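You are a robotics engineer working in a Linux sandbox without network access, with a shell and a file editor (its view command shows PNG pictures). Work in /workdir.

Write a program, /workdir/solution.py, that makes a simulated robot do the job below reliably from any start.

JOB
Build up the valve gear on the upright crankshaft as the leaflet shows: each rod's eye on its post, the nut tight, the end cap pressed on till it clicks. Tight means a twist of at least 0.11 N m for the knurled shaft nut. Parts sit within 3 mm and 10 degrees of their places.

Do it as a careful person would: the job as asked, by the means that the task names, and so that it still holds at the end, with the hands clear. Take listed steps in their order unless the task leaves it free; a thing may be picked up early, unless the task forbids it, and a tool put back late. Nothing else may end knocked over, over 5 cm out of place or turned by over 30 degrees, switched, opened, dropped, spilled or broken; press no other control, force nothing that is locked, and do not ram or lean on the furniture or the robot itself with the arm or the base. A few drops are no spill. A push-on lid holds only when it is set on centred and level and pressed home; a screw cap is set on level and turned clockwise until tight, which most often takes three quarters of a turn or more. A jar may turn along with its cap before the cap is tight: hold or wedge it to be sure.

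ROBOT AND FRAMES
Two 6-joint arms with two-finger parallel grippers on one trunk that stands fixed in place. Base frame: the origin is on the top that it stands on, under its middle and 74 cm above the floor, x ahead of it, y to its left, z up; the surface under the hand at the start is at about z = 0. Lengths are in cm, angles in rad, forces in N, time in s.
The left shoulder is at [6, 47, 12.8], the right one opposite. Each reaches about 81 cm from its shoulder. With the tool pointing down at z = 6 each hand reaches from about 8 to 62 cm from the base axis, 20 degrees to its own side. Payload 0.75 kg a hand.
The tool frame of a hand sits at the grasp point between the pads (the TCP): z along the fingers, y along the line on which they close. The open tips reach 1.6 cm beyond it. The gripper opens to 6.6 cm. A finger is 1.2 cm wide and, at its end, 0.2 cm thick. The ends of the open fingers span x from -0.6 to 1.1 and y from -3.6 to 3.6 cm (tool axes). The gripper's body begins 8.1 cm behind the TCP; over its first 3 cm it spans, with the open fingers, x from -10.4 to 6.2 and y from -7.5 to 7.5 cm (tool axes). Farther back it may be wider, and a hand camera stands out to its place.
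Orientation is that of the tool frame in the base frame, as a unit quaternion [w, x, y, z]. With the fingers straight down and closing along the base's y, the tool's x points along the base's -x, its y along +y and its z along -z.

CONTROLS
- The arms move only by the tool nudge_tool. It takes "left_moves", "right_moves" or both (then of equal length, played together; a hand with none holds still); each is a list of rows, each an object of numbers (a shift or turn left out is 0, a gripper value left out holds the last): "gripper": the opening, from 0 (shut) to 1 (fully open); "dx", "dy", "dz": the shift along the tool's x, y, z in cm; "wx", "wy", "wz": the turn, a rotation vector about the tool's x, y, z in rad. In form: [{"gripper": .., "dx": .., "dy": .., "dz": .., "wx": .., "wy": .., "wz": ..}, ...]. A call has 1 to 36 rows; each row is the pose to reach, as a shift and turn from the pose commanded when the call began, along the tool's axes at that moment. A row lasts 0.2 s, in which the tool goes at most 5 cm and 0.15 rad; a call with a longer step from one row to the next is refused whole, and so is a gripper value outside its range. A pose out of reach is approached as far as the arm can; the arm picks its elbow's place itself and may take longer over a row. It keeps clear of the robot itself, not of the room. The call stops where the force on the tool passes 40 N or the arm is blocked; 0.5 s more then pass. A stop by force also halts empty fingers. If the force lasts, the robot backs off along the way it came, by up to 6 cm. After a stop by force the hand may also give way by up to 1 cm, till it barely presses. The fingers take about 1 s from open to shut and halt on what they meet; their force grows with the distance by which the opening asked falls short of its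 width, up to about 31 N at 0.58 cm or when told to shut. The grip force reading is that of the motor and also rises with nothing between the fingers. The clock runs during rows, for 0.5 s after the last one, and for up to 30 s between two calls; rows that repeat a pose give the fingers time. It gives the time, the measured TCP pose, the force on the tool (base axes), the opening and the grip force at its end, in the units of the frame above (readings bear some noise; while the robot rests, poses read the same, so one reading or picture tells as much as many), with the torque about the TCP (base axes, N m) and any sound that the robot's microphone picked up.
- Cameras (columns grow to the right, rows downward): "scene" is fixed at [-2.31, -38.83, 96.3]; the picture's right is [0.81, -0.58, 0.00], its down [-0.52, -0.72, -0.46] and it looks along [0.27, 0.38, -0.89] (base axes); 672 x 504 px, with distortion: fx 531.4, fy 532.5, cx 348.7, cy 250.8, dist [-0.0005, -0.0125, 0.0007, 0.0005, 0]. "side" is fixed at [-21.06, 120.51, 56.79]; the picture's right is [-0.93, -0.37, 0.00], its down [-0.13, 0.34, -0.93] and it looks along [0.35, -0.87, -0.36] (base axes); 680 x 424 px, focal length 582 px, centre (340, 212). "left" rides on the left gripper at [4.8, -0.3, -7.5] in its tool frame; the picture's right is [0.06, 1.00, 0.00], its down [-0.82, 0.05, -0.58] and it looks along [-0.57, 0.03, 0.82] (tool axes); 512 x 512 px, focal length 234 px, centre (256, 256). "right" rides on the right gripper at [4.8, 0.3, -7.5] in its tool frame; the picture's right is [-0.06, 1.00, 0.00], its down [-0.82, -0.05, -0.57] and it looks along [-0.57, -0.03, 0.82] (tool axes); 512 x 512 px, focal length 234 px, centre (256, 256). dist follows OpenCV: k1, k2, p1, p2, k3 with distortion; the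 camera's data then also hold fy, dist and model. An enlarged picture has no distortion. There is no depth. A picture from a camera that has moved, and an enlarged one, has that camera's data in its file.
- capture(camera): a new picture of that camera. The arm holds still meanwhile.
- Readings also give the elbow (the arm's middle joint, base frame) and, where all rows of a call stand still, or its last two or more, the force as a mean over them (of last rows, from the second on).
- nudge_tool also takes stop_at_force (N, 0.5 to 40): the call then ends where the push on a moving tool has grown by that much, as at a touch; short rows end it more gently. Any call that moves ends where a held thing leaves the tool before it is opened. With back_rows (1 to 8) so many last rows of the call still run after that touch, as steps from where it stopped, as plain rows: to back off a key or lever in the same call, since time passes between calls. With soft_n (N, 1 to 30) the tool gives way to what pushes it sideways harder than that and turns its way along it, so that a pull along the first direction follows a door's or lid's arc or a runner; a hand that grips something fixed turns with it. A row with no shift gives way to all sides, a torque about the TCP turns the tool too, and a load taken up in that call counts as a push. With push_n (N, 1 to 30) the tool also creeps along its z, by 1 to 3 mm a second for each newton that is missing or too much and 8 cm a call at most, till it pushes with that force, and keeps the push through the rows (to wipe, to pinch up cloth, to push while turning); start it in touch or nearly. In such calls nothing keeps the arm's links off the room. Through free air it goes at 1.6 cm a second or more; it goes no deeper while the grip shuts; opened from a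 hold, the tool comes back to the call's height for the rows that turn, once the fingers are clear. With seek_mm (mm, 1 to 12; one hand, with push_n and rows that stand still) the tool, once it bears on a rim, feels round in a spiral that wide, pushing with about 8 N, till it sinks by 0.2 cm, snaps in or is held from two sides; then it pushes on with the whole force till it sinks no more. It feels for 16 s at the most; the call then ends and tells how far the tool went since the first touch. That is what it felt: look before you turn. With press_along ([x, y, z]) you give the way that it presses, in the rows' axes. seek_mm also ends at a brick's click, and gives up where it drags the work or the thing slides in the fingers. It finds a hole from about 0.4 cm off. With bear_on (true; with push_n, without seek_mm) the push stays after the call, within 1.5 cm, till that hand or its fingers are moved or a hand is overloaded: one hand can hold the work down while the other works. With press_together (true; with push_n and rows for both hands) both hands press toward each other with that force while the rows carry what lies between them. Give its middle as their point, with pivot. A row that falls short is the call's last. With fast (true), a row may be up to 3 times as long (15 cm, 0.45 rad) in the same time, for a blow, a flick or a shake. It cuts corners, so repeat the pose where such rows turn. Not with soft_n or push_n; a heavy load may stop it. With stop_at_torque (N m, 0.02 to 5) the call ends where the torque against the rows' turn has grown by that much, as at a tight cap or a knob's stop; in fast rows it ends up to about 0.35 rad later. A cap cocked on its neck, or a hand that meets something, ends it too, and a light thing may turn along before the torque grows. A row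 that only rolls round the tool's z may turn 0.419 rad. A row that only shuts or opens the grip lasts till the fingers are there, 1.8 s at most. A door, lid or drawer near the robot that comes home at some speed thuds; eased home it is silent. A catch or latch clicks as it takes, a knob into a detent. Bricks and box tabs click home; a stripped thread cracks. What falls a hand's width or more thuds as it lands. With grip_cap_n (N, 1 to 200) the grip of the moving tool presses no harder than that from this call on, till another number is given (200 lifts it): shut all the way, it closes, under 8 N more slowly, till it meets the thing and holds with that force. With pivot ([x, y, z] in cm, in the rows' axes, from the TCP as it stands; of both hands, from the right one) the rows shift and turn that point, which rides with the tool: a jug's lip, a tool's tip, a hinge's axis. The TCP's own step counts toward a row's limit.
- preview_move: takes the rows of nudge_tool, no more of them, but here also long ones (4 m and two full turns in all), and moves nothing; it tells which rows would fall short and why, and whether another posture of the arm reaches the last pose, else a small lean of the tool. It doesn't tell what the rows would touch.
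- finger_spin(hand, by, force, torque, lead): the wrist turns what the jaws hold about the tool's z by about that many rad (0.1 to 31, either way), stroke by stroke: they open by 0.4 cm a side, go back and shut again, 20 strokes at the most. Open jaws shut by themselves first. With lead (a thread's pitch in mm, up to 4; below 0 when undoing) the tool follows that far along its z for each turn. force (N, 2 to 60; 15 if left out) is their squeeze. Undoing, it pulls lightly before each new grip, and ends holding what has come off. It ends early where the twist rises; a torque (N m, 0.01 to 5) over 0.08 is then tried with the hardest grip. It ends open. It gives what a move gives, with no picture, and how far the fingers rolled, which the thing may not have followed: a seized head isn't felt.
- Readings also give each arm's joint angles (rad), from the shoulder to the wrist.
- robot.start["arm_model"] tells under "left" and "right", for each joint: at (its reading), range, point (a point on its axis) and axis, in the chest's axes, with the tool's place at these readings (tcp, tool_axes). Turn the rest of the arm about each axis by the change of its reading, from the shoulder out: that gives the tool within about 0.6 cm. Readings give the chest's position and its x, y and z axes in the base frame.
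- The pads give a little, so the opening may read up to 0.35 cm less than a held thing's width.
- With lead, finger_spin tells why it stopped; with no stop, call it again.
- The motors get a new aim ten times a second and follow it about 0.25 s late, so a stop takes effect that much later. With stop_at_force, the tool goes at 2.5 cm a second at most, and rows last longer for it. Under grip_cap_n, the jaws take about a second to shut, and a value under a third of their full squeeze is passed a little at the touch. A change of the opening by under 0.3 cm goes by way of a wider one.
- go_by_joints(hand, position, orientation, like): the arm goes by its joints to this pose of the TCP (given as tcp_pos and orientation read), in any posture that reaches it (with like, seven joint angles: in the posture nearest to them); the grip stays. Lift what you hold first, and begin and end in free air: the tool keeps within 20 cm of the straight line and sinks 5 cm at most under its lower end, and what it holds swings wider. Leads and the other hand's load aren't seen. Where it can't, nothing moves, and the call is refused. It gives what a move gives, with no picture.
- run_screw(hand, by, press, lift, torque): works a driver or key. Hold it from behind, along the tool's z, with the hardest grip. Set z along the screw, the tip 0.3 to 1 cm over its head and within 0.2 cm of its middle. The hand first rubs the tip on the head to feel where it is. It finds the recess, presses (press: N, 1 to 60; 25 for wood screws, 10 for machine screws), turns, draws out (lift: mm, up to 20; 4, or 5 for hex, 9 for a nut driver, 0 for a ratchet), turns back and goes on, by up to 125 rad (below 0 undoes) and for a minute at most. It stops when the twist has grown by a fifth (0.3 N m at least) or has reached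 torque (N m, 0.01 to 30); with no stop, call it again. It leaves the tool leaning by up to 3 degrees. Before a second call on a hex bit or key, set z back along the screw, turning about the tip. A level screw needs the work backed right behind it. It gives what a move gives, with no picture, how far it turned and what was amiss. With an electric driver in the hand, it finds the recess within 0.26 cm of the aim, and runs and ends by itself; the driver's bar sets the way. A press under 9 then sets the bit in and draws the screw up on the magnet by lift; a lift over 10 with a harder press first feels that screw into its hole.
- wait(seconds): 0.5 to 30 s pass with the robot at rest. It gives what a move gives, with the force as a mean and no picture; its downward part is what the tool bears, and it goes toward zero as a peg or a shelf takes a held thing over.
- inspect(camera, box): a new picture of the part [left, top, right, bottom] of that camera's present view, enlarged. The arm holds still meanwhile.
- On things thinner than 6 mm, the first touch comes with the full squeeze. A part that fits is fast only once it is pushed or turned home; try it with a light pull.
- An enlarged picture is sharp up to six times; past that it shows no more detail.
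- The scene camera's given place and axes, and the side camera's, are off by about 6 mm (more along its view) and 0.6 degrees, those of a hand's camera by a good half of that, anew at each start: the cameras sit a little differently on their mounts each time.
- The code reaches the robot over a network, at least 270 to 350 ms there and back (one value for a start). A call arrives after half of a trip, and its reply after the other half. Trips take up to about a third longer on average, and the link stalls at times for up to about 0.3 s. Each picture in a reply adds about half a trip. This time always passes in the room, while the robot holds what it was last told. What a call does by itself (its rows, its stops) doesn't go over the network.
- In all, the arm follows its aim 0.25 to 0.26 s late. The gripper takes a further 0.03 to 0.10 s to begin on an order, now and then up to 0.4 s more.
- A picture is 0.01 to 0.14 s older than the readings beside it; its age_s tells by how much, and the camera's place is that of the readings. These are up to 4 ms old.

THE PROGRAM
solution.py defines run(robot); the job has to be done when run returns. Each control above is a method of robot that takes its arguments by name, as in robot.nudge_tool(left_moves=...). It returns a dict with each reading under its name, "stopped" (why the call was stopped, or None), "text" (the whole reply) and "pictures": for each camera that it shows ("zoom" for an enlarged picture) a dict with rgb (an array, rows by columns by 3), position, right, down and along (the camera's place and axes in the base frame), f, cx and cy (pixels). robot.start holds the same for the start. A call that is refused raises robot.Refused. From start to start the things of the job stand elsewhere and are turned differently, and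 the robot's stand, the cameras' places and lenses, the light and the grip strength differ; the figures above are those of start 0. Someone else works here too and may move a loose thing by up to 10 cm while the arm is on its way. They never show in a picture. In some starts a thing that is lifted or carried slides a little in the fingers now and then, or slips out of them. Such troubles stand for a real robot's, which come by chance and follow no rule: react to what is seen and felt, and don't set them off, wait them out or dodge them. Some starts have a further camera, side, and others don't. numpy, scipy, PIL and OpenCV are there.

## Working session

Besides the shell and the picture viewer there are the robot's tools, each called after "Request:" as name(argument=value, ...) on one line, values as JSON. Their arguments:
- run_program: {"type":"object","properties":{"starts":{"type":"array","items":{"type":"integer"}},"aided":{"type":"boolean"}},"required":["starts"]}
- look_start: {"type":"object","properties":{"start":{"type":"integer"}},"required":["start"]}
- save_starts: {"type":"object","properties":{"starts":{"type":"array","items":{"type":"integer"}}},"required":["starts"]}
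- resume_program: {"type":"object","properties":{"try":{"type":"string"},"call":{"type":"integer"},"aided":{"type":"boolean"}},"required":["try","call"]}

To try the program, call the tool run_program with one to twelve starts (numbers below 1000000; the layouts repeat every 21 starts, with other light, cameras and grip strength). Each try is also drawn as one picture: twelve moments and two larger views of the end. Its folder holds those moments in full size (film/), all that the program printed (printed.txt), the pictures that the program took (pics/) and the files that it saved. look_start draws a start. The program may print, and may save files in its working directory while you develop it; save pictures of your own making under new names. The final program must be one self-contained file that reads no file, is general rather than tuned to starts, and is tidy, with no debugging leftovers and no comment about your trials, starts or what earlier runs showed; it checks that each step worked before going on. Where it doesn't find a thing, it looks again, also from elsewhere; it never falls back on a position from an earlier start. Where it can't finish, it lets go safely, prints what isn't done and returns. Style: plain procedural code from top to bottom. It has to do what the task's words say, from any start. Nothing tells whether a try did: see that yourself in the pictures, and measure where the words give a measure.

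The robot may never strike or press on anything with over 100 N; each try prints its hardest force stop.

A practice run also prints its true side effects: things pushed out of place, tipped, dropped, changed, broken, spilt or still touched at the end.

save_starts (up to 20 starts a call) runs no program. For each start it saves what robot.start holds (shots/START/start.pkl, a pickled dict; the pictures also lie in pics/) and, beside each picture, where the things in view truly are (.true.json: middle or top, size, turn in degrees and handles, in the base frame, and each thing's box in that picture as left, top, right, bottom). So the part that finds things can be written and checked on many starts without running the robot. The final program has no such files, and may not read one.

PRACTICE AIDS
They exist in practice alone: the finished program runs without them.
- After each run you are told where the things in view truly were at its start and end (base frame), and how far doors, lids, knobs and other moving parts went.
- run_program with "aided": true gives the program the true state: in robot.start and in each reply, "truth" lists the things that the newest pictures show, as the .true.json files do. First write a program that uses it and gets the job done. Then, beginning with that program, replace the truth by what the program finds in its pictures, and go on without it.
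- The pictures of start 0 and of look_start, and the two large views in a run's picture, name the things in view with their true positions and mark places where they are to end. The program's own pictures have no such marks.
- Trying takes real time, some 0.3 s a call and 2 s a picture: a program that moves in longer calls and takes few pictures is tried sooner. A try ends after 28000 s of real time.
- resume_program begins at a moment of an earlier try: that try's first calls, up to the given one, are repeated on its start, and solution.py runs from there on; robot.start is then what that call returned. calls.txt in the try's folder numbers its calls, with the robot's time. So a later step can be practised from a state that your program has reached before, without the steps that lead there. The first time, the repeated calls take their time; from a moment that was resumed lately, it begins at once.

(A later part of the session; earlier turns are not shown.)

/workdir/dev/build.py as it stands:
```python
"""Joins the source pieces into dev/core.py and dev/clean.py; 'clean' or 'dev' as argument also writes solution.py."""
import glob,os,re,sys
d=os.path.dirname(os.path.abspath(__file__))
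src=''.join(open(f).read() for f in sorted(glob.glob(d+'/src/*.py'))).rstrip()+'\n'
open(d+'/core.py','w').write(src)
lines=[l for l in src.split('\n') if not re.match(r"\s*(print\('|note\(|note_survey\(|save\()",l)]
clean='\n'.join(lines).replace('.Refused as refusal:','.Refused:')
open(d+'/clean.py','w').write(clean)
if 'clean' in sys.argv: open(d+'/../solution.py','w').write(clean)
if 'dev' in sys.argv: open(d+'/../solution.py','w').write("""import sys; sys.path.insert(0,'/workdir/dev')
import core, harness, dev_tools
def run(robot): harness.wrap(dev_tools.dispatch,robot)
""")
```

Request:
run_program(starts=[67,69,70,72,73,74,75,76,77,78,79,81])

```text
start 67: the program ran to its end; ended at 962 s after 514 calls; force stops 0; side effects: none; picture: runs/030_start67/film.png
truly, at the start (base frame, cm): bronze bearing bush middle [20.4, 33.0, 0.6], turned -95.0 degrees; bright eccentric sheave middle [18.9, 14.9, 0.6], turned -32.0 degrees; bronze strap rod middle [28.0, 28.7, 0.9], turned -90.0 degrees; black eccentric sheave middle [48.4, 15.9, 0.6], turned 18.0 degrees; bronze strap rod middle [35.0, 28.7, 0.9], turned -90.0 degrees; flanged steel collar middle [31.7, -20.0, 1.0], turned -63.0 degrees; brass pump sheave middle [20.1, -17.6, 0.6], turned -63.0 degrees; green pump rod middle [42.0, 29.4, 0.9], turned -90.0 degrees; flanged steel collar middle [31.9, -28.4, 1.0], turned 26.0 degrees; solid flywheel middle [20.5, -29.6, 0.7], turned 119.0 degrees; black drive coupling middle [43.9, -5.7, 0.5], turned -120.0 degrees; knurled shaft nut middle [42.6, -11.3, 0.6], turned 68.0 degrees; domed end cap middle [13.3, -14.4, 0.8], turned -123.0 degrees; shallow grey tray middle [35.1, -26.5, 0.7], turned -90.0 degrees; crankshaft stand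 middle [30.5, -0.5, 9.8], turned -90.0 degrees; valve gear leaflet middle [61.7, -17.3, 13.3], turned -89.0 degrees
truly, at the end (base frame, cm): bronze bearing bush middle [29.0, -0.5, 8.6], turned -147.0 degrees; bright eccentric sheave middle [29.0, -0.1, 9.8], turned -91.0 degrees; bronze strap rod middle [29.0, 2.9, 9.9], turned 90.0 degrees; black eccentric sheave middle [29.0, -0.9, 11.0], turned -89.0 degrees; bronze strap rod middle [29.0, -3.9, 11.1], turned -90.0 degrees; flanged steel collar middle [29.0, -0.5, 12.2], turned -45.0 degrees; brass pump sheave middle [29.4, -0.5, 13.3], turned -91.0 degrees; green pump rod middle [31.8, -0.5, 13.4], turned 0.0 degrees; flanged steel collar middle [29.0, -0.5, 14.5], turned 72.0 degrees; solid flywheel middle [29.0, -0.5, 15.7], turned -91.0 degrees; black drive coupling middle [29.0, -0.5, 16.9], turned -91.0 degrees; knurled shaft nut middle [29.0, -0.5, 18.1], turned 58.0 degrees; domed end cap middle [29.0, -0.5, 19.7], turned -154.0 degrees; blue sock middle [40.0, 46.9, 0.3], its own corners (two of the hem, then the upper outer ends) [[21.9, 51.3, 0.6], [39.4, 38.5, 0.2], [59.4, 48.4, 0.3], [55.7, 55.0, 0.6]], the middle of its top edge [37.2, 48.1, 0.2], 100% lying open; shallow grey tray middle [35.1, -26.5, 0.7], turned -90.0 degrees; shallow red tray middle [35.0, 25.5, 0.7], turned -90.0 degrees

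start 69: the program ran to its end; ended at 1240 s after 611 calls; force stops 0; side effects: none; picture: runs/030_start69/film.png
truly, at the start (base frame, cm): bronze bearing bush middle [20.7, 32.9, 0.6], turned -97.0 degrees; bright eccentric sheave middle [30.5, 22.6, 1.0], turned -15.0 degrees; bronze strap rod middle [45.5, 4.6, 0.5], turned -113.0 degrees; black eccentric sheave middle [19.0, 26.6, 0.6], turned 92.0 degrees; bronze strap rod middle [15.3, 14.5, 0.5], turned -101.0 degrees; flanged steel collar middle [32.5, -18.0, 1.0], turned 2.0 degrees; brass pump sheave middle [18.6, 1.1, 0.6], turned -176.0 degrees; green pump rod middle [37.7, 36.7, 0.9], turned -131.0 degrees; flanged steel collar middle [42.5, -39.3, 0.6], turned -104.0 degrees; solid flywheel middle [11.5, -28.2, 0.7], turned 19.0 degrees; black drive coupling middle [28.0, -23.8, 0.9], turned -91.0 degrees; knurled shaft nut middle [40.6, -4.9, 0.6], turned 40.0 degrees; domed end cap middle [38.7, -27.1, 1.2], turned 75.0 degrees; crankshaft stand middle [30.5, 4.5, 9.8], turned -90.0 degrees; shallow grey tray middle [35.0, -21.5, 0.7], turned -90.0 degrees; shallow red tray middle [35.0, 30.5, 0.7], turned -90.0 degrees
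truly, at the end (base frame, cm): bronze bearing bush middle [29.0, 4.5, 8.6], turned -170.0 degrees; bright eccentric sheave middle [29.0, 4.9, 9.8], turned -90.0 degrees; bronze strap rod middle [29.1, 1.0, 11.1], turned -90.0 degrees; black eccentric sheave middle [29.0, 4.1, 11.0], turned -89.0 degrees; bronze strap rod middle [29.0, 8.0, 9.9], turned 90.0 degrees; flanged steel collar middle [29.0, 4.5, 14.5], turned -89.0 degrees; brass pump sheave middle [29.4, 4.5, 13.3], turned -89.0 degrees; green pump rod middle [31.7, 4.5, 13.4], turned -1.0 degrees; flanged steel collar middle [29.0, 4.5, 12.2], turned 30.0 degrees; solid flywheel middle [29.0, 4.5, 15.7], turned -90.0 degrees; black drive coupling middle [29.0, 4.5, 16.9], turned -90.0 degrees; knurled shaft nut middle [29.0, 4.5, 18.1], turned -105.0 degrees; domed end cap middle [29.0, 4.5, 19.7], turned 92.0 degrees; shallow red tray middle [35.0, 30.5, 0.7], turned -90.0 degrees; yellow duster middle [56.2, 37.5, 1.9], its own corners [[65.4, 43.7, 1.5], [64.6, 33.0, 0.3], [45.4, 31.5, 0.6], [60.3, 47.5, 1.5]], 30% lying open; blue sock middle [40.0, 52.0, 0.3], its own corners (two of the hem, then the upper outer ends) [[21.9, 56.3, 0.6], [39.3, 43.5, 0.2], [59.4, 53.4, 0.3], [55.6, 60.0, 0.6]], the middle of its top edge [37.2, 53.1, 0.2], 100% lying open

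start 70: the program ran to its end; ended at 1099 s after 587 calls; force stops 0; side effects: none; picture: runs/030_start70/film.png
truly, at the start (base frame, cm): bronze bearing bush middle [15.2, 5.2, 0.6], turned 35.0 degrees; bright eccentric sheave middle [45.3, 11.4, 0.6], turned -48.0 degrees; bronze strap rod middle [12.4, 15.9, 0.5], turned -171.0 degrees; black eccentric sheave middle [38.3, 27.4, 1.0], turned 85.0 degrees; bronze strap rod middle [29.6, 36.4, 0.9], turned -110.0 degrees; flanged steel collar middle [35.5, -11.4, 1.0], turned 145.0 degrees; brass pump sheave middle [45.2, 1.5, 0.6], turned -148.0 degrees; green pump rod middle [42.0, 39.4, 0.9], turned -90.0 degrees; flanged steel collar middle [42.5, -33.3, 0.6], turned -110.0 degrees; solid flywheel middle [29.4, -25.3, 1.1], turned -7.0 degrees; black drive coupling middle [25.9, -33.2, 0.5], turned -138.0 degrees; knurled shaft nut middle [12.4, -2.1, 0.6], turned 135.0 degrees; domed end cap middle [39.3, -23.2, 1.2], turned 151.0 degrees; crankshaft stand middle [30.5, 9.5, 9.8], turned -90.0 degrees; shallow grey tray middle [35.0, -16.5, 0.7], turned -90.0 degrees; shallow red tray middle [35.0, 35.5, 0.7], turned -90.0 degrees
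truly, at the end (base frame, cm): bronze bearing bush middle [29.0, 9.5, 8.6], turned 61.0 degrees; bright eccentric sheave middle [29.0, 9.9, 9.8], turned -89.0 degrees; bronze strap rod middle [29.0, 6.1, 11.1], turned -89.0 degrees; bronze strap rod middle [29.0, 12.9, 9.9], turned 90.0 degrees; flanged steel collar middle [29.0, 9.5, 14.5], turned 110.0 degrees; brass pump sheave middle [29.4, 9.5, 13.3], turned -91.0 degrees; green pump rod middle [31.7, 9.5, 13.4], turned 0.0 degrees; flanged steel collar middle [29.0, 9.5, 12.2], turned 40.0 degrees; solid flywheel middle [29.0, 9.5, 15.7], turned -89.0 degrees; black drive coupling middle [29.0, 9.5, 16.9], turned -89.0 degrees; knurled shaft nut middle [29.0, 9.5, 18.1], turned -128.0 degrees; domed end cap middle [29.0, 9.5, 19.7], turned 128.0 degrees; shallow red tray middle [35.0, 35.5, 0.7], turned -90.0 degrees; yellow duster middle [56.2, 42.4, 1.9], its own corners [[65.4, 48.7, 1.5], [64.7, 38.0, 0.3], [45.4, 36.5, 0.6], [60.3, 52.4, 1.5]], 30% lying open; blue sock middle [40.0, 56.9, 0.3], its own corners (two of the hem, then the upper outer ends) [[21.9, 61.3, 0.6], [39.4, 48.5, 0.2], [59.4, 58.4, 0.3], [55.7, 65.0, 0.6]], the middle of its top edge [37.2, 58.1, 0.2], 100% lying open; shallow grey tray middle [35.0, -16.5, 0.7], turned -90.0 degrees

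start 72: the program ran to its end; ended at 1087 s after 569 calls; force stops 0; side effects: none; picture: runs/030_start72/film.png
truly, at the start (base frame, cm): bronze bearing bush middle [19.6, 22.8, 0.6], turned 132.0 degrees; bright eccentric sheave middle [8.4, 34.3, 0.6], turned -97.0 degrees; bronze strap rod middle [28.0, 38.7, 0.9], turned -90.0 degrees; black eccentric sheave middle [55.3, 15.6, 0.6], turned -175.0 degrees; bronze strap rod middle [35.0, 38.7, 0.9], turned -90.0 degrees; flanged steel collar middle [17.9, 8.2, 0.6], turned -51.0 degrees; brass pump sheave middle [47.7, 2.9, 0.6], turned 15.0 degrees; green pump rod middle [42.0, 39.4, 0.9], turned -90.0 degrees; flanged steel collar middle [45.4, 15.2, 0.6], turned -40.0 degrees; solid flywheel middle [41.6, -12.7, 1.1], turned 92.0 degrees; black drive coupling middle [11.3, -2.0, 0.5], turned -180.0 degrees; knurled shaft nut middle [34.8, -12.6, 1.0], turned -155.0 degrees; domed end cap middle [9.6, -23.2, 0.8], turned 63.0 degrees; shallow grey tray middle [35.0, -16.5, 0.7], turned -90.0 degrees; crankshaft stand middle [30.5, 9.5, 9.8], turned -90.0 degrees; shallow red tray middle [35.0, 35.5, 0.7], turned -90.0 degrees
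truly, at the end (base frame, cm): bronze bearing bush middle [29.0, 9.5, 8.6], turned -134.0 degrees; bright eccentric sheave middle [29.0, 9.9, 9.8], turned -90.0 degrees; bronze strap rod middle [29.0, 12.9, 9.9], turned 90.0 degrees; bronze strap rod middle [29.0, 6.0, 11.1], turned -90.0 degrees; flanged steel collar middle [29.0, 9.5, 12.2], turned -31.0 degrees; brass pump sheave middle [29.4, 9.5, 13.3], turned -90.0 degrees; green pump rod middle [31.7, 9.4, 13.4], turned 0.0 degrees; flanged steel collar middle [29.0, 9.5, 14.5], turned -60.0 degrees; solid flywheel middle [29.0, 9.5, 15.7], turned -90.0 degrees; black drive coupling middle [29.0, 9.5, 16.9], turned -90.0 degrees; knurled shaft nut middle [29.0, 9.5, 18.1], turned -167.0 degrees; domed end cap middle [29.0, 9.5, 19.7], turned -102.0 degrees; shallow red tray middle [35.0, 35.5, 0.7], turned -90.0 degrees; yellow duster middle [56.2, 42.4, 1.9], its own corners [[65.4, 48.7, 1.5], [64.7, 38.0, 0.3], [45.4, 36.5, 0.6], [60.3, 52.4, 1.5]], 30% lying open; blue sock middle [40.0, 56.9, 0.3], its own corners (two of the hem, then the upper outer ends) [[21.9, 61.3, 0.6], [39.4, 48.5, 0.2], [59.4, 58.4, 0.3], [55.7, 65.0, 0.6]], the middle of its top edge [37.2, 58.1, 0.2], 100% lying open; shallow grey tray middle [35.0, -16.5, 0.7], turned -90.0 degrees

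start 73: the program ran to its end; ended at 1192 s after 646 calls; force stops 0; side effects: none; picture: runs/030_start73/film.png
truly, at the start (base frame, cm): bronze bearing bush middle [39.7, 23.6, 1.0], turned -35.0 degrees; bright eccentric sheave middle [42.4, 13.6, 1.1], turned 6.0 degrees; bronze strap rod middle [34.3, 14.9, 0.9], turned 57.0 degrees; black eccentric sheave middle [37.3, 5.8, 1.0], turned -40.0 degrees; bronze strap rod middle [13.0, 5.8, 0.5], turned -68.0 degrees; flanged steel collar middle [39.6, -30.3, 1.0], turned -92.0 degrees; brass pump sheave middle [19.0, -5.6, 0.6], turned -66.0 degrees; green pump rod middle [14.4, 22.0, 0.5], turned 157.0 degrees; flanged steel collar middle [34.2, -30.7, 1.0], turned 91.0 degrees; solid flywheel middle [7.5, -23.6, 0.7], turned -36.0 degrees; black drive coupling middle [44.9, -12.3, 0.5], turned 96.0 degrees; knurled shaft nut middle [41.6, -36.1, 1.0], turned -153.0 degrees; domed end cap middle [20.5, -21.1, 0.8], turned 82.0 degrees; shallow red tray middle [35.0, 15.5, 0.7], turned -90.0 degrees; shallow grey tray middle [35.3, -37.5, 0.7], turned -88.0 degrees; crankshaft stand middle [30.5, -10.5, 9.8], turned -90.0 degrees
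truly, at the end (base frame, cm): bronze bearing bush middle [29.0, -10.5, 8.6], turned -178.0 degrees; bright eccentric sheave middle [29.0, -10.1, 9.8], turned -88.0 degrees; bronze strap rod middle [29.0, -7.0, 9.9], turned 90.0 degrees; black eccentric sheave middle [29.0, -10.9, 11.0], turned -89.0 degrees; bronze strap rod middle [29.1, -13.9, 11.1], turned -90.0 degrees; flanged steel collar middle [29.0, -10.5, 12.2], turned -49.0 degrees; brass pump sheave middle [29.4, -10.5, 13.3], turned -91.0 degrees; green pump rod middle [31.8, -10.5, 13.4], turned 0.0 degrees; flanged steel collar middle [29.0, -10.5, 14.5], turned 118.0 degrees; solid flywheel middle [29.0, -10.5, 15.7], turned -90.0 degrees; black drive coupling middle [29.0, -10.5, 16.9], turned -90.0 degrees; knurled shaft nut middle [29.0, -10.5, 18.1], turned -34.0 degrees; domed end cap middle [29.0, -10.5, 19.7], turned 60.0 degrees; shallow grey tray middle [35.3, -37.5, 0.7], turned -88.0 degrees; blue sock middle [40.0, 37.0, 0.3], its own corners (two of the hem, then the upper outer ends) [[21.9, 41.3, 0.6], [39.4, 28.5, 0.2], [59.4, 38.4, 0.3], [55.6, 45.0, 0.6]], the middle of its top edge [37.2, 38.1, 0.2], 100% lying open; valve gear leaflet middle [60.2, -27.8, 13.3], turned -85.0 degrees

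start 74: the program ran to its end; ended at 1166 s after 603 calls; force stops 0; side effects: none; picture: runs/030_start74/film.png
truly, at the start (base frame, cm): bronze bearing bush middle [36.3, 4.5, 0.6], turned -173.0 degrees; bright eccentric sheave middle [14.0, 18.0, 0.6], turned 174.0 degrees; bronze strap rod middle [13.5, 26.1, 0.5], turned 174.0 degrees; black eccentric sheave middle [53.4, 25.7, 0.6], turned 114.0 degrees; bronze strap rod middle [26.0, 39.2, 0.9], turned 42.0 degrees; flanged steel collar middle [13.8, -23.5, 0.6], turned -124.0 degrees; brass pump sheave middle [13.9, -30.8, 0.6], turned -155.0 degrees; green pump rod middle [38.8, 19.2, 0.5], turned 4.0 degrees; flanged steel collar middle [30.0, -9.1, 1.0], turned -136.0 degrees; solid flywheel middle [37.8, -12.8, 1.1], turned -1.0 degrees; black drive coupling middle [14.8, -2.5, 0.5], turned -161.0 degrees; knurled shaft nut middle [22.5, -19.3, 1.0], turned 48.0 degrees; domed end cap middle [16.4, 3.1, 0.8], turned -21.0 degrees; crankshaft stand middle [25.5, 9.5, 9.8], turned -90.0 degrees; shallow grey tray middle [30.0, -16.5, 0.7], turned -90.0 degrees; valve gear leaflet middle [56.3, -8.8, 13.3], turned -85.0 degrees
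truly, at the end (base frame, cm): bronze bearing bush middle [24.0, 9.5, 8.6], turned -147.0 degrees; bright eccentric sheave middle [24.0, 9.9, 9.8], turned -90.0 degrees; bronze strap rod middle [24.0, 12.9, 9.9], turned 90.0 degrees; black eccentric sheave middle [24.0, 9.1, 11.0], turned -91.0 degrees; bronze strap rod middle [24.0, 6.0, 11.1], turned -90.0 degrees; flanged steel collar middle [24.0, 9.5, 12.2], turned -172.0 degrees; brass pump sheave middle [24.4, 9.4, 13.3], turned -91.0 degrees; green pump rod middle [26.8, 9.5, 13.4], turned 0.0 degrees; flanged steel collar middle [24.0, 9.5, 14.5], turned 63.0 degrees; solid flywheel middle [24.0, 9.4, 15.7], turned -88.0 degrees; black drive coupling middle [24.0, 9.4, 16.9], turned -90.0 degrees; knurled shaft nut middle [24.0, 9.5, 18.1], turned 153.0 degrees; domed end cap middle [24.0, 9.5, 19.7], turned 45.0 degrees; yellow duster middle [51.2, 42.4, 1.9], its own corners [[60.4, 48.7, 1.5], [59.7, 38.0, 0.3], [40.4, 36.5, 0.6], [55.3, 52.4, 1.5]], 30% lying open; shallow red tray middle [30.0, 35.5, 0.7], turned -90.0 degrees; blue sock middle [35.0, 56.9, 0.3], its own corners (two of the hem, then the upper outer ends) [[16.9, 61.3, 0.6], [34.4, 48.5, 0.2], [54.4, 58.4, 0.3], [50.7, 65.0, 0.6]], the middle of its top edge [32.2, 58.1, 0.2], 100% lying open

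start 75: the program ran to its end; ended at 1166 s after 624 calls; force stops 0; side effects: none; picture: runs/030_start75/film.png
truly, at the start (base frame, cm): bronze bearing bush middle [40.7, 19.0, 0.6], turned 166.0 degrees; bright eccentric sheave middle [17.1, 23.7, 0.6], turned 32.0 degrees; bronze strap rod middle [28.0, 38.7, 0.9], turned -90.0 degrees; black eccentric sheave middle [38.7, 45.0, 1.1], turned 110.0 degrees; bronze strap rod middle [37.0, 37.2, 0.9], turned -19.0 degrees; flanged steel collar middle [33.6, -13.6, 1.0], turned 63.0 degrees; brass pump sheave middle [42.0, 12.1, 0.6], turned 3.0 degrees; green pump rod middle [54.1, 18.9, 0.5], turned -175.0 degrees; flanged steel collar middle [11.0, -2.2, 0.6], turned -112.0 degrees; solid flywheel middle [42.7, -0.5, 0.7], turned 94.0 degrees; black drive coupling middle [41.3, -26.4, 0.9], turned -117.0 degrees; knurled shaft nut middle [22.2, -23.8, 0.6], turned 22.0 degrees; domed end cap middle [29.4, -18.4, 1.2], turned 11.0 degrees; crankshaft stand middle [30.5, 9.5, 9.8], turned -90.0 degrees; shallow red tray middle [35.0, 35.5, 0.7], turned -90.0 degrees; shallow grey tray middle [35.0, -16.5, 0.7], turned -90.0 degrees
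truly, at the end (base frame, cm): bronze bearing bush middle [29.0, 9.5, 8.6], turned 176.0 degrees; bright eccentric sheave middle [29.0, 9.9, 9.8], turned -90.0 degrees; bronze strap rod middle [29.0, 12.9, 9.9], turned 90.0 degrees; black eccentric sheave middle [29.0, 9.1, 11.0], turned -90.0 degrees; bronze strap rod middle [29.0, 6.0, 11.1], turned -90.0 degrees; flanged steel collar middle [29.0, 9.5, 12.2], turned -149.0 degrees; brass pump sheave middle [29.4, 9.5, 13.3], turned -90.0 degrees; green pump rod middle [31.8, 9.5, 13.4], turned 0.0 degrees; flanged steel collar middle [29.0, 9.5, 14.5], turned -21.0 degrees; solid flywheel middle [29.0, 9.5, 15.7], turned -90.0 degrees; black drive coupling middle [29.0, 9.5, 16.9], turned -90.0 degrees; knurled shaft nut middle [29.0, 9.5, 18.1], turned -173.0 degrees; domed end cap middle [29.0, 9.5, 19.7], turned 138.0 degrees; shallow red tray middle [35.0, 35.5, 0.7], turned -90.0 degrees; yellow duster middle [56.2, 42.5, 1.9], its own corners [[65.4, 48.7, 1.5], [64.6, 38.0, 0.3], [45.4, 36.5, 0.6], [60.3, 52.5, 1.5]], 30% lying open; blue sock middle [40.0, 57.0, 0.3], its own corners (two of the hem, then the upper outer ends) [[21.9, 61.3, 0.6], [39.3, 48.5, 0.2], [59.4, 58.4, 0.3], [55.6, 65.0, 0.6]], the middle of its top edge [37.2, 58.1, 0.2], 100% lying open

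start 76: the program ran to its end; ended at 832 s after 441 calls; force stops 0; side effects: none; picture: runs/030_start76/film.png
truly, at the start (base frame, cm): bronze bearing bush middle [55.1, 19.0, 0.6], turned -55.0 degrees; bright eccentric sheave middle [21.2, 43.2, 0.6], turned 11.0 degrees; bronze strap rod middle [19.3, 33.5, 0.5], turned -88.0 degrees; black eccentric sheave middle [34.7, 25.6, 1.0], turned 2.0 degrees; bronze strap rod middle [35.0, 38.7, 0.9], turned -90.0 degrees; flanged steel collar middle [43.8, -0.1, 0.6], turned -117.0 degrees; brass pump sheave middle [40.2, -32.4, 0.6], turned 70.0 degrees; green pump rod middle [44.1, 10.8, 0.5], turned 71.0 degrees; flanged steel collar middle [28.2, -17.9, 1.0], turned 85.0 degrees; solid flywheel middle [40.8, -17.3, 1.1], turned -90.0 degrees; black drive coupling middle [43.7, -26.4, 0.9], turned 128.0 degrees; knurled shaft nut middle [19.9, -35.5, 0.6], turned -23.0 degrees; domed end cap middle [38.2, -26.9, 1.2], turned 26.0 degrees; crankshaft stand middle [30.5, 9.5, 9.8], turned -90.0 degrees; shallow grey tray middle [35.0, -16.5, 0.7], turned -90.0 degrees; shallow red tray middle [35.0, 35.5, 0.7], turned -90.0 degrees
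truly, at the end (base frame, cm): bright eccentric sheave middle [29.0, 9.9, 9.8], turned -89.0 degrees; bronze strap rod middle [29.1, 6.1, 11.1], turned -90.0 degrees; black eccentric sheave middle [29.0, 9.1, 11.0], turned -89.0 degrees; bronze strap rod middle [29.0, 13.0, 9.9], turned 90.0 degrees; flanged steel collar middle [29.0, 9.5, 14.5], turned 107.0 degrees; brass pump sheave middle [29.4, 9.5, 13.3], turned -91.0 degrees; green pump rod middle [31.7, 9.5, 13.4], turned 0.0 degrees; flanged steel collar middle [29.0, 9.5, 12.2], turned 173.0 degrees; solid flywheel middle [29.0, 9.5, 15.7], turned -90.0 degrees; black drive coupling middle [29.0, 9.5, 16.9], turned -90.0 degrees; knurled shaft nut middle [19.9, -35.5, 0.6], turned -23.0 degrees; domed end cap middle [38.2, -26.9, 1.2], turned 26.0 degrees; shallow red tray middle [35.0, 35.5, 0.7], turned -90.0 degrees; yellow duster middle [56.2, 42.5, 1.9], its own corners [[65.4, 48.7, 1.5], [64.6, 38.0, 0.3], [45.4, 36.5, 0.6], [60.3, 52.5, 1.5]], 30% lying open; blue sock middle [40.0, 57.0, 0.3], its own corners (two of the hem, then the upper outer ends) [[21.9, 61.3, 0.6], [39.3, 48.5, 0.2], [59.4, 58.4, 0.3], [55.6, 65.0, 0.6]], the middle of its top edge [37.2, 58.1, 0.2], 100% lying open; shallow grey tray middle [35.0, -16.5, 0.7], turned -90.0 degrees
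Not done, because the right arm was stopped: the right upper arm leant on something, up to 5 N: nut, cap.

start 77: the program ran to its end; ended at 1207 s after 636 calls; force stops 0; side effects: none; picture: runs/030_start77/film.png
truly, at the start (base frame, cm): bronze bearing bush middle [45.2, -4.0, 0.6], turned 8.0 degrees; bright eccentric sheave middle [37.2, 18.2, 1.0], turned 83.0 degrees; bronze strap rod middle [16.2, 25.1, 0.5], turned -172.0 degrees; black eccentric sheave middle [10.0, 13.7, 0.6], turned 156.0 degrees; bronze strap rod middle [35.0, 28.7, 0.9], turned -90.0 degrees; flanged steel collar middle [10.1, -21.8, 0.6], turned -116.0 degrees; brass pump sheave middle [46.8, 2.6, 0.6], turned -126.0 degrees; green pump rod middle [42.0, 29.4, 0.9], turned -90.0 degrees; flanged steel collar middle [31.1, -17.0, 1.0], turned -123.0 degrees; solid flywheel middle [14.3, 0.7, 0.7], turned 47.0 degrees; black drive coupling middle [9.4, -35.3, 0.5], turned 68.0 degrees; knurled shaft nut middle [37.8, -17.8, 1.0], turned -84.0 degrees; domed end cap middle [39.4, -10.1, 0.8], turned -174.0 degrees; shallow red tray middle [35.0, 25.5, 0.7], turned -90.0 degrees; crankshaft stand middle [30.5, -0.5, 9.8], turned -90.0 degrees; shallow grey tray middle [36.3, -25.7, 0.7], turned -89.0 degrees
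truly, at the end (base frame, cm): bronze bearing bush middle [29.0, -0.5, 8.6], turned 144.0 degrees; bright eccentric sheave middle [29.0, -0.1, 9.8], turned -91.0 degrees; bronze strap rod middle [29.0, -3.9, 11.1], turned -90.0 degrees; black eccentric sheave middle [29.0, -0.9, 11.0], turned -91.0 degrees; bronze strap rod middle [29.0, 2.9, 9.9], turned 90.0 degrees; flanged steel collar middle [29.0, -0.5, 12.2], turned -98.0 degrees; brass pump sheave middle [29.4, -0.5, 13.3], turned -90.0 degrees; green pump rod middle [31.7, -0.5, 13.4], turned 0.0 degrees; flanged steel collar middle [29.0, -0.5, 14.5], turned -128.0 degrees; solid flywheel middle [29.0, -0.5, 15.7], turned -90.0 degrees; black drive coupling middle [29.0, -0.5, 16.9], turned -90.0 degrees; knurled shaft nut middle [29.0, -0.5, 18.1], turned -123.0 degrees; domed end cap middle [29.0, -0.5, 19.7], turned 160.0 degrees; blue sock middle [40.0, 47.0, 0.3], its own corners (two of the hem, then the upper outer ends) [[21.9, 51.3, 0.6], [39.3, 38.5, 0.2], [59.4, 48.4, 0.3], [55.6, 55.0, 0.6]], the middle of its top edge [37.2, 48.1, 0.2], 100% lying open; shallow grey tray middle [36.3, -25.7, 0.7], turned -89.0 degrees; shallow red tray middle [35.0, 25.5, 0.7], turned -90.0 degrees

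start 78: the program ran to its end; ended at 1069 s after 562 calls; force stops 0; side effects: none; picture: runs/030_start78/film.png
truly, at the start (base frame, cm): bronze bearing bush middle [41.5, 10.1, 0.6], turned 9.0 degrees; bright eccentric sheave middle [32.2, 25.7, 1.0], turned -135.0 degrees; bronze strap rod middle [11.3, 13.9, 0.5], turned -128.0 degrees; black eccentric sheave middle [38.8, 27.0, 1.0], turned 158.0 degrees; bronze strap rod middle [29.5, 36.2, 0.9], turned -134.0 degrees; flanged steel collar middle [47.4, 13.5, 0.6], turned -28.0 degrees; brass pump sheave middle [42.5, -26.3, 1.0], turned -14.0 degrees; green pump rod middle [42.0, 39.4, 0.9], turned -90.0 degrees; flanged steel collar middle [38.0, -11.5, 1.0], turned -25.0 degrees; solid flywheel middle [43.2, -1.1, 0.7], turned 179.0 degrees; black drive coupling middle [10.5, -8.8, 0.5], turned 65.0 degrees; knurled shaft nut middle [43.8, -10.4, 1.0], turned 162.0 degrees; domed end cap middle [29.1, -6.8, 1.2], turned -62.0 degrees; crankshaft stand middle [30.5, 9.5, 9.8], turned -90.0 degrees; shallow grey tray middle [35.1, -17.7, 0.7], turned -90.0 degrees; valve gear leaflet middle [62.1, -9.2, 13.3], turned -89.0 degrees
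truly, at the end (base frame, cm): bronze bearing bush middle [29.0, 9.5, 8.6], turned -8.0 degrees; bright eccentric sheave middle [29.0, 9.9, 9.8], turned -89.0 degrees; bronze strap rod middle [29.0, 6.0, 11.1], turned -90.0 degrees; black eccentric sheave middle [29.0, 9.1, 11.0], turned -91.0 degrees; bronze strap rod middle [29.0, 12.9, 9.9], turned 90.0 degrees; flanged steel collar middle [29.0, 9.5, 12.2], turned -102.0 degrees; brass pump sheave middle [29.4, 9.5, 13.3], turned -90.0 degrees; green pump rod middle [31.8, 9.5, 13.4], turned 0.0 degrees; flanged steel collar middle [29.0, 9.5, 14.5], turned 154.0 degrees; solid flywheel middle [29.0, 9.5, 15.7], turned -90.0 degrees; black drive coupling middle [29.0, 9.5, 16.9], turned -90.0 degrees; knurled shaft nut middle [29.0, 9.5, 18.1], turned -120.0 degrees; domed end cap middle [29.0, 9.5, 19.7], turned 51.0 degrees; shallow red tray middle [35.0, 35.5, 0.7], turned -90.0 degrees; yellow duster middle [56.2, 42.4, 1.9], its own corners [[65.4, 48.7, 1.5], [64.7, 38.0, 0.3], [45.4, 36.5, 0.6], [60.3, 52.4, 1.5]], 30% lying open; blue sock middle [40.0, 56.9, 0.3], its own corners (two of the hem, then the upper outer ends) [[21.9, 61.3, 0.6], [39.4, 48.5, 0.2], [59.4, 58.4, 0.3], [55.7, 65.0, 0.6]], the middle of its top edge [37.2, 58.1, 0.2], 100% lying open

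start 79: the program ran to its end; ended at 1070 s after 579 calls; force stops 0; side effects: none; picture: runs/030_start79/film.png
truly, at the start (base frame, cm): bronze bearing bush middle [51.0, 20.9, 0.6], turned -13.0 degrees; bright eccentric sheave middle [38.1, 28.5, 1.0], turned -145.0 degrees; bronze strap rod middle [28.0, 38.7, 0.9], turned -90.0 degrees; black eccentric sheave middle [45.7, 5.9, 0.6], turned 102.0 degrees; bronze strap rod middle [37.5, 38.3, 0.9], turned -33.0 degrees; flanged steel collar middle [29.8, -9.8, 1.0], turned -154.0 degrees; brass pump sheave middle [42.6, -11.0, 1.0], turned 137.0 degrees; green pump rod middle [59.4, 23.2, 0.5], turned 3.0 degrees; flanged steel collar middle [34.0, -37.0, 0.6], turned -85.0 degrees; solid flywheel middle [21.1, -15.8, 0.7], turned -86.0 degrees; black drive coupling middle [38.6, -22.7, 0.9], turned 128.0 degrees; knurled shaft nut middle [17.6, -5.1, 0.6], turned 113.0 degrees; domed end cap middle [45.6, 10.6, 0.8], turned -120.0 degrees; shallow grey tray middle [35.6, -16.6, 0.7], turned -88.0 degrees; crankshaft stand middle [30.5, 9.5, 9.8], turned -90.0 degrees; valve gear leaflet middle [62.0, -12.8, 13.3], turned -92.0 degrees
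truly, at the end (base frame, cm): bronze bearing bush middle [29.0, 9.5, 8.6], turned -9.0 degrees; bright eccentric sheave middle [29.0, 9.9, 9.8], turned -89.0 degrees; bronze strap rod middle [29.0, 13.0, 9.9], turned 90.0 degrees; black eccentric sheave middle [29.0, 9.1, 11.0], turned -90.0 degrees; bronze strap rod middle [29.0, 6.1, 11.1], turned -90.0 degrees; flanged steel collar middle [29.0, 9.5, 14.5], turned -20.0 degrees; brass pump sheave middle [29.4, 9.5, 13.3], turned -90.0 degrees; green pump rod middle [31.8, 9.5, 13.4], turned 0.0 degrees; flanged steel collar middle [29.0, 9.5, 12.2], turned -141.0 degrees; solid flywheel middle [29.0, 9.5, 15.7], turned -89.0 degrees; black drive coupling middle [29.0, 9.5, 16.9], turned -90.0 degrees; knurled shaft nut middle [29.0, 9.5, 18.1], turned 67.0 degrees; domed end cap middle [29.0, 9.5, 19.7], turned -70.0 degrees; shallow red tray middle [35.0, 35.5, 0.7], turned -90.0 degrees; yellow duster middle [56.2, 42.4, 1.9], its own corners [[65.4, 48.7, 1.5], [64.7, 38.0, 0.3], [45.4, 36.5, 0.6], [60.3, 52.4, 1.5]], 30% lying open; blue sock middle [40.0, 56.9, 0.3], its own corners (two of the hem, then the upper outer ends) [[21.9, 61.3, 0.6], [39.4, 48.5, 0.2], [59.4, 58.4, 0.3], [55.7, 65.0, 0.6]], the middle of its top edge [37.2, 58.1, 0.2], 100% lying open

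start 81: the program ran to its end; ended at 1173 s after 599 calls; force stops 0; side effects: none; picture: runs/030_start81/film.png
truly, at the start (base frame, cm): bronze bearing bush middle [43.0, 18.5, 0.6], turned -178.0 degrees; bright eccentric sheave middle [43.5, 3.5, 0.6], turned -157.0 degrees; bronze strap rod middle [57.8, 21.6, 0.5], turned 10.0 degrees; black eccentric sheave middle [46.4, 10.3, 0.6], turned -54.0 degrees; bronze strap rod middle [26.7, 38.8, 0.9], turned -58.0 degrees; flanged steel collar middle [42.7, -24.7, 1.0], turned 26.0 degrees; brass pump sheave middle [19.4, 2.8, 0.6], turned 78.0 degrees; green pump rod middle [39.5, 38.1, 0.9], turned -94.0 degrees; flanged steel collar middle [33.1, -16.9, 1.0], turned -118.0 degrees; solid flywheel middle [36.7, -36.5, 0.7], turned -105.0 degrees; black drive coupling middle [32.4, -26.4, 0.9], turned 16.0 degrees; knurled shaft nut middle [18.1, -26.0, 0.6], turned -76.0 degrees; domed end cap middle [47.0, -1.5, 0.8], turned -42.0 degrees; crankshaft stand middle [30.5, 9.5, 9.8], turned -90.0 degrees; shallow grey tray middle [35.0, -16.5, 0.7], turned -90.0 degrees; shallow red tray middle [32.3, 34.8, 0.7], turned -94.0 degrees
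truly, at the end (base frame, cm): bronze bearing bush middle [29.0, 9.5, 8.6], turned 173.0 degrees; bright eccentric sheave middle [29.0, 9.9, 9.8], turned -90.0 degrees; bronze strap rod middle [29.0, 6.1, 11.1], turned -90.0 degrees; black eccentric sheave middle [29.0, 9.1, 11.0], turned -91.0 degrees; bronze strap rod middle [29.0, 13.0, 9.9], turned 90.0 degrees; flanged steel collar middle [29.0, 9.5, 12.2], turned 18.0 degrees; brass pump sheave middle [29.4, 9.5, 13.3], turned -91.0 degrees; green pump rod middle [31.7, 9.5, 13.4], turned 0.0 degrees; flanged steel collar middle [29.0, 9.5, 14.5], turned -87.0 degrees; solid flywheel middle [29.0, 9.5, 15.7], turned -90.0 degrees; black drive coupling middle [29.0, 9.5, 16.9], turned -91.0 degrees; knurled shaft nut middle [29.0, 9.5, 18.1], turned 103.0 degrees; domed end cap middle [29.0, 9.5, 19.7], turned 101.0 degrees; shallow red tray middle [32.3, 34.8, 0.7], turned -94.0 degrees; yellow duster middle [56.2, 42.4, 1.9], its own corners [[65.4, 48.7, 1.5], [64.7, 38.0, 0.3], [45.4, 36.5, 0.5], [60.3, 52.5, 1.5]], 30% lying open; shallow grey tray middle [35.0, -16.5, 0.7], turned -90.0 degrees
```

```bash
cd /workdir; cat /tmp/c.py; ls runs/030_start76; tail -40 runs/030_start76/calls.txt | cut -c1-420; grep -c "leant" runs/030_*/calls.txt; cat runs/030_*/printed.txt
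```

```text
import sys; sys.path.insert(0,'/workdir/dev')
import harness, numpy as np
np.set_printoptions(precision=2,suppress=True,linewidth=220)
L=harness.load('/workdir/runs/'+sys.argv[1]); a,b=int(sys.argv[2]),int(sys.argv[3])
for n,name,k,r in L[a:b+1]:
    ks={x:(len(y) if x.endswith('moves') else y) for x,y in k.items() if x not in('like','orientation')}
    h=k.get('hand') or k.get('camera') or ('left' if 'left_moves' in k else 'right')
    if 'left_tcp_pos' not in r or h not in('left','right'): print(n,name,ks); continue
    last=k.get(h+'_moves',[{}])[-1]
    print(n,name,ks,'t',r.get('time'),r[h+'_tcp_pos'],np.array(r[h+'_joint angles']),'F',r[h+'_ft_force'],'w',r[h+'_grip_width'],r['stopped'],r.get('heard') or '', np.array([last.get(c,0) for c in('dx','dy','dz','wx','wy','wz')]) if len(sys.argv)>4 else '')
calls.txt
film
film.png
pics
printed.txt
solution.py
402 772.3 s nudge_tool
403 774.0 s nudge_tool
404 775.6 s nudge_tool
405 776.9 s nudge_tool
406 779.0 s nudge_tool
407 782.0 s nudge_tool
408 784.2 s nudge_tool
409 784.5 s inspect
410 785.4 s capture
411 787.4 s nudge_tool
412 788.8 s nudge_tool
413 791.3 s nudge_tool
414 793.0 s nudge_tool
415 794.5 s nudge_tool
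416 795.9 s nudge_tool
417 798.3 s nudge_tool
418 800.4 s nudge_tool
419 801.6 s nudge_tool
420 802.0 s inspect
421 804.1 s nudge_tool
422 806.8 s go_by_joints
423 808.3 s go_by_joints
424 809.5 s nudge_tool
425 811.1 s go_by_joints
426 813.5 s go_by_joints
427 814.6 s go_by_joints
428 815.6 s go_by_joints
429 816.8 s go_by_joints
430 817.8 s go_by_joints
431 818.9 s go_by_joints
432 820.2 s go_by_joints
433 821.3 s go_by_joints
434 822.5 s go_by_joints
435 823.6 s go_by_joints
436 824.9 s go_by_joints
437 826.0 s go_by_joints
438 827.0 s go_by_joints
439 828.0 s go_by_joints
440 830.0 s go_by_joints
441 831.7 s go_by_joints
runs/030_start67/calls.txt:0
runs/030_start69/calls.txt:0
runs/030_start70/calls.txt:0
runs/030_start72/calls.txt:0
runs/030_start73/calls.txt:0
runs/030_start74/calls.txt:0
runs/030_start75/calls.txt:0
runs/030_start76/calls.txt:0
runs/030_start77/calls.txt:0
runs/030_start78/calls.txt:0
runs/030_start79/calls.txt:0
runs/030_start81/calls.txt:0
Not done, because the right arm was stopped: the right upper arm leant on something, up to 5 N: nut, cap.
```

View /workdir/runs/030_start76/film.png

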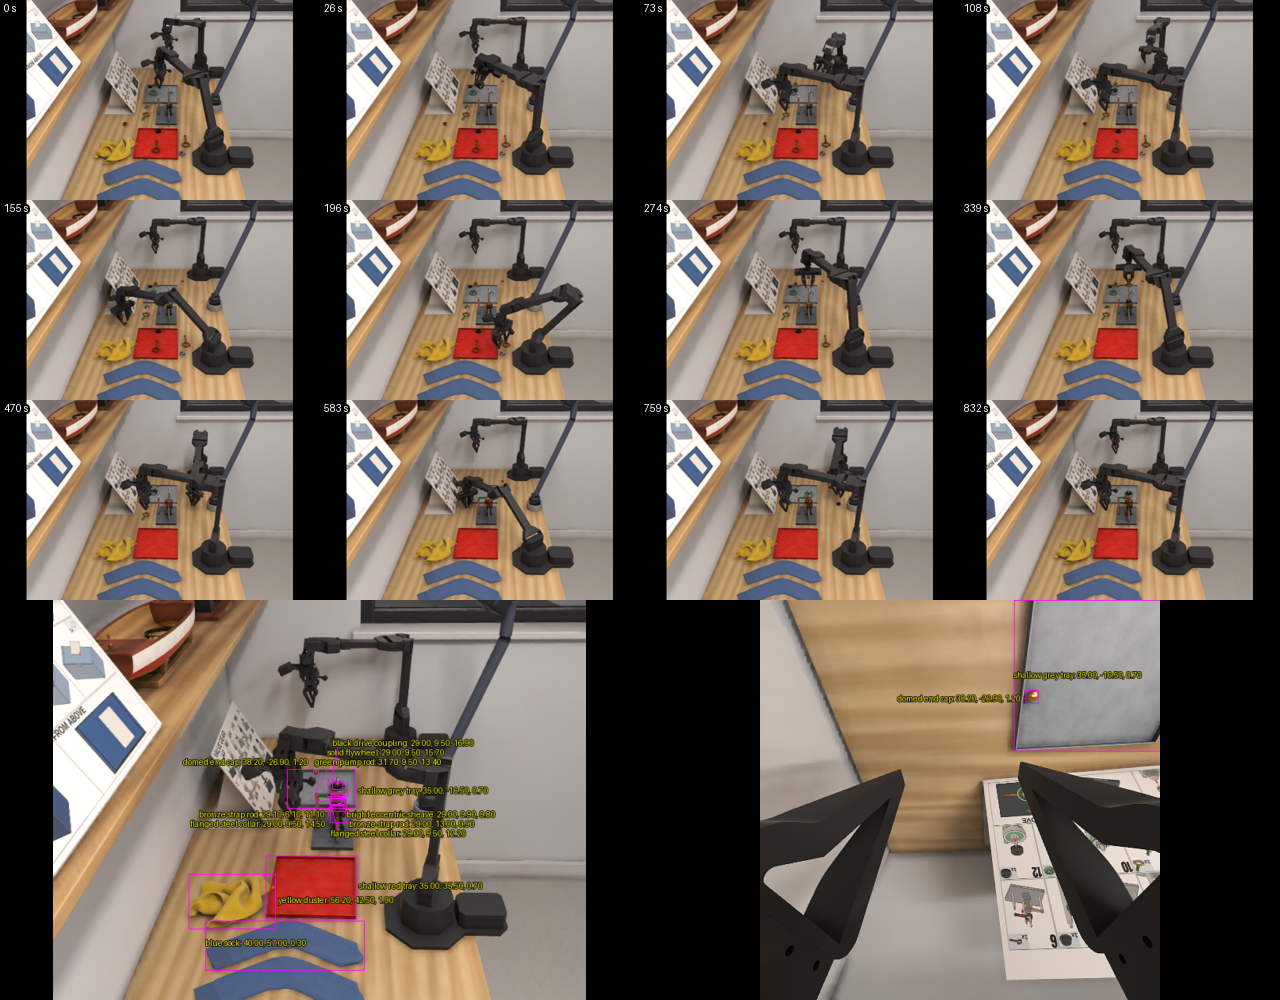

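```bash
cd /workdir && python3 dev/build.py dev && cat solution.py | head -60; grep -l "leant" runs/*/out.txt | head -20; grep -h "leant" runs/02*/out.txt | cut -c1-200 | head -20
```

```text
import sys; sys.path.insert(0,'/workdir/dev')
import core, harness, dev_tools
def run(robot): harness.wrap(dev_tools.dispatch,robot)
```

Request:
run_program(starts=[76])

```text
start 76: the program ran to its end; ended at 508 s after 243 calls; force stops 0; side effects: none; picture: runs/031_start76/film.png
truly, at the start (base frame, cm): bronze bearing bush middle [55.1, 19.0, 0.6], turned -55.0 degrees; bright eccentric sheave middle [21.2, 43.2, 0.6], turned 11.0 degrees; bronze strap rod middle [19.3, 33.5, 0.5], turned -88.0 degrees; black eccentric sheave middle [34.7, 25.6, 1.0], turned 2.0 degrees; bronze strap rod middle [35.0, 38.7, 0.9], turned -90.0 degrees; flanged steel collar middle [43.8, -0.1, 0.6], turned -117.0 degrees; brass pump sheave middle [40.2, -32.4, 0.6], turned 70.0 degrees; green pump rod middle [44.1, 10.8, 0.5], turned 71.0 degrees; flanged steel collar middle [28.2, -17.9, 1.0], turned 85.0 degrees; solid flywheel middle [40.8, -17.3, 1.1], turned -90.0 degrees; black drive coupling middle [43.7, -26.4, 0.9], turned 128.0 degrees; knurled shaft nut middle [19.9, -35.5, 0.6], turned -23.0 degrees; domed end cap middle [38.2, -26.9, 1.2], turned 26.0 degrees; crankshaft stand middle [30.5, 9.5, 9.8], turned -90.0 degrees; shallow grey tray middle [35.0, -16.5, 0.7], turned -90.0 degrees; shallow red tray middle [35.0, 35.5, 0.7], turned -90.0 degrees
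truly, at the end (base frame, cm): bright eccentric sheave middle [29.0, 9.9, 9.8], turned -89.0 degrees; bronze strap rod middle [14.5, 39.7, 0.5], turned -82.0 degrees; black eccentric sheave middle [29.0, 9.1, 11.0], turned -89.0 degrees; bronze strap rod middle [29.0, 12.9, 9.9], turned 90.0 degrees; flanged steel collar middle [43.8, -0.1, 0.6], turned -117.0 degrees; brass pump sheave middle [40.2, -32.4, 0.6], turned 70.0 degrees; green pump rod middle [44.1, 10.8, 0.5], turned 71.0 degrees; flanged steel collar middle [28.2, -17.9, 1.0], turned 85.0 degrees; solid flywheel middle [40.8, -17.3, 1.1], turned -90.0 degrees; black drive coupling middle [43.7, -26.4, 0.9], turned 128.0 degrees; knurled shaft nut middle [19.9, -35.5, 0.6], turned -23.0 degrees; domed end cap middle [38.2, -26.9, 1.2], turned 26.0 degrees; shallow red tray middle [35.0, 35.5, 0.7], turned -90.0 degrees; yellow duster middle [56.2, 42.5, 1.9], its own corners [[65.4, 48.7, 1.5], [64.6, 38.0, 0.3], [45.4, 36.5, 0.6], [60.3, 52.5, 1.5]], 30% lying open; blue sock middle [40.0, 57.0, 0.3], its own corners (two of the hem, then the upper outer ends) [[21.9, 61.3, 0.6], [39.3, 48.5, 0.2], [59.4, 58.4, 0.3], [55.6, 65.0, 0.6]], the middle of its top edge [37.2, 58.1, 0.2], 100% lying open; shallow grey tray middle [35.0, -16.5, 0.7], turned -90.0 degrees
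wall 688 cpu 100
```

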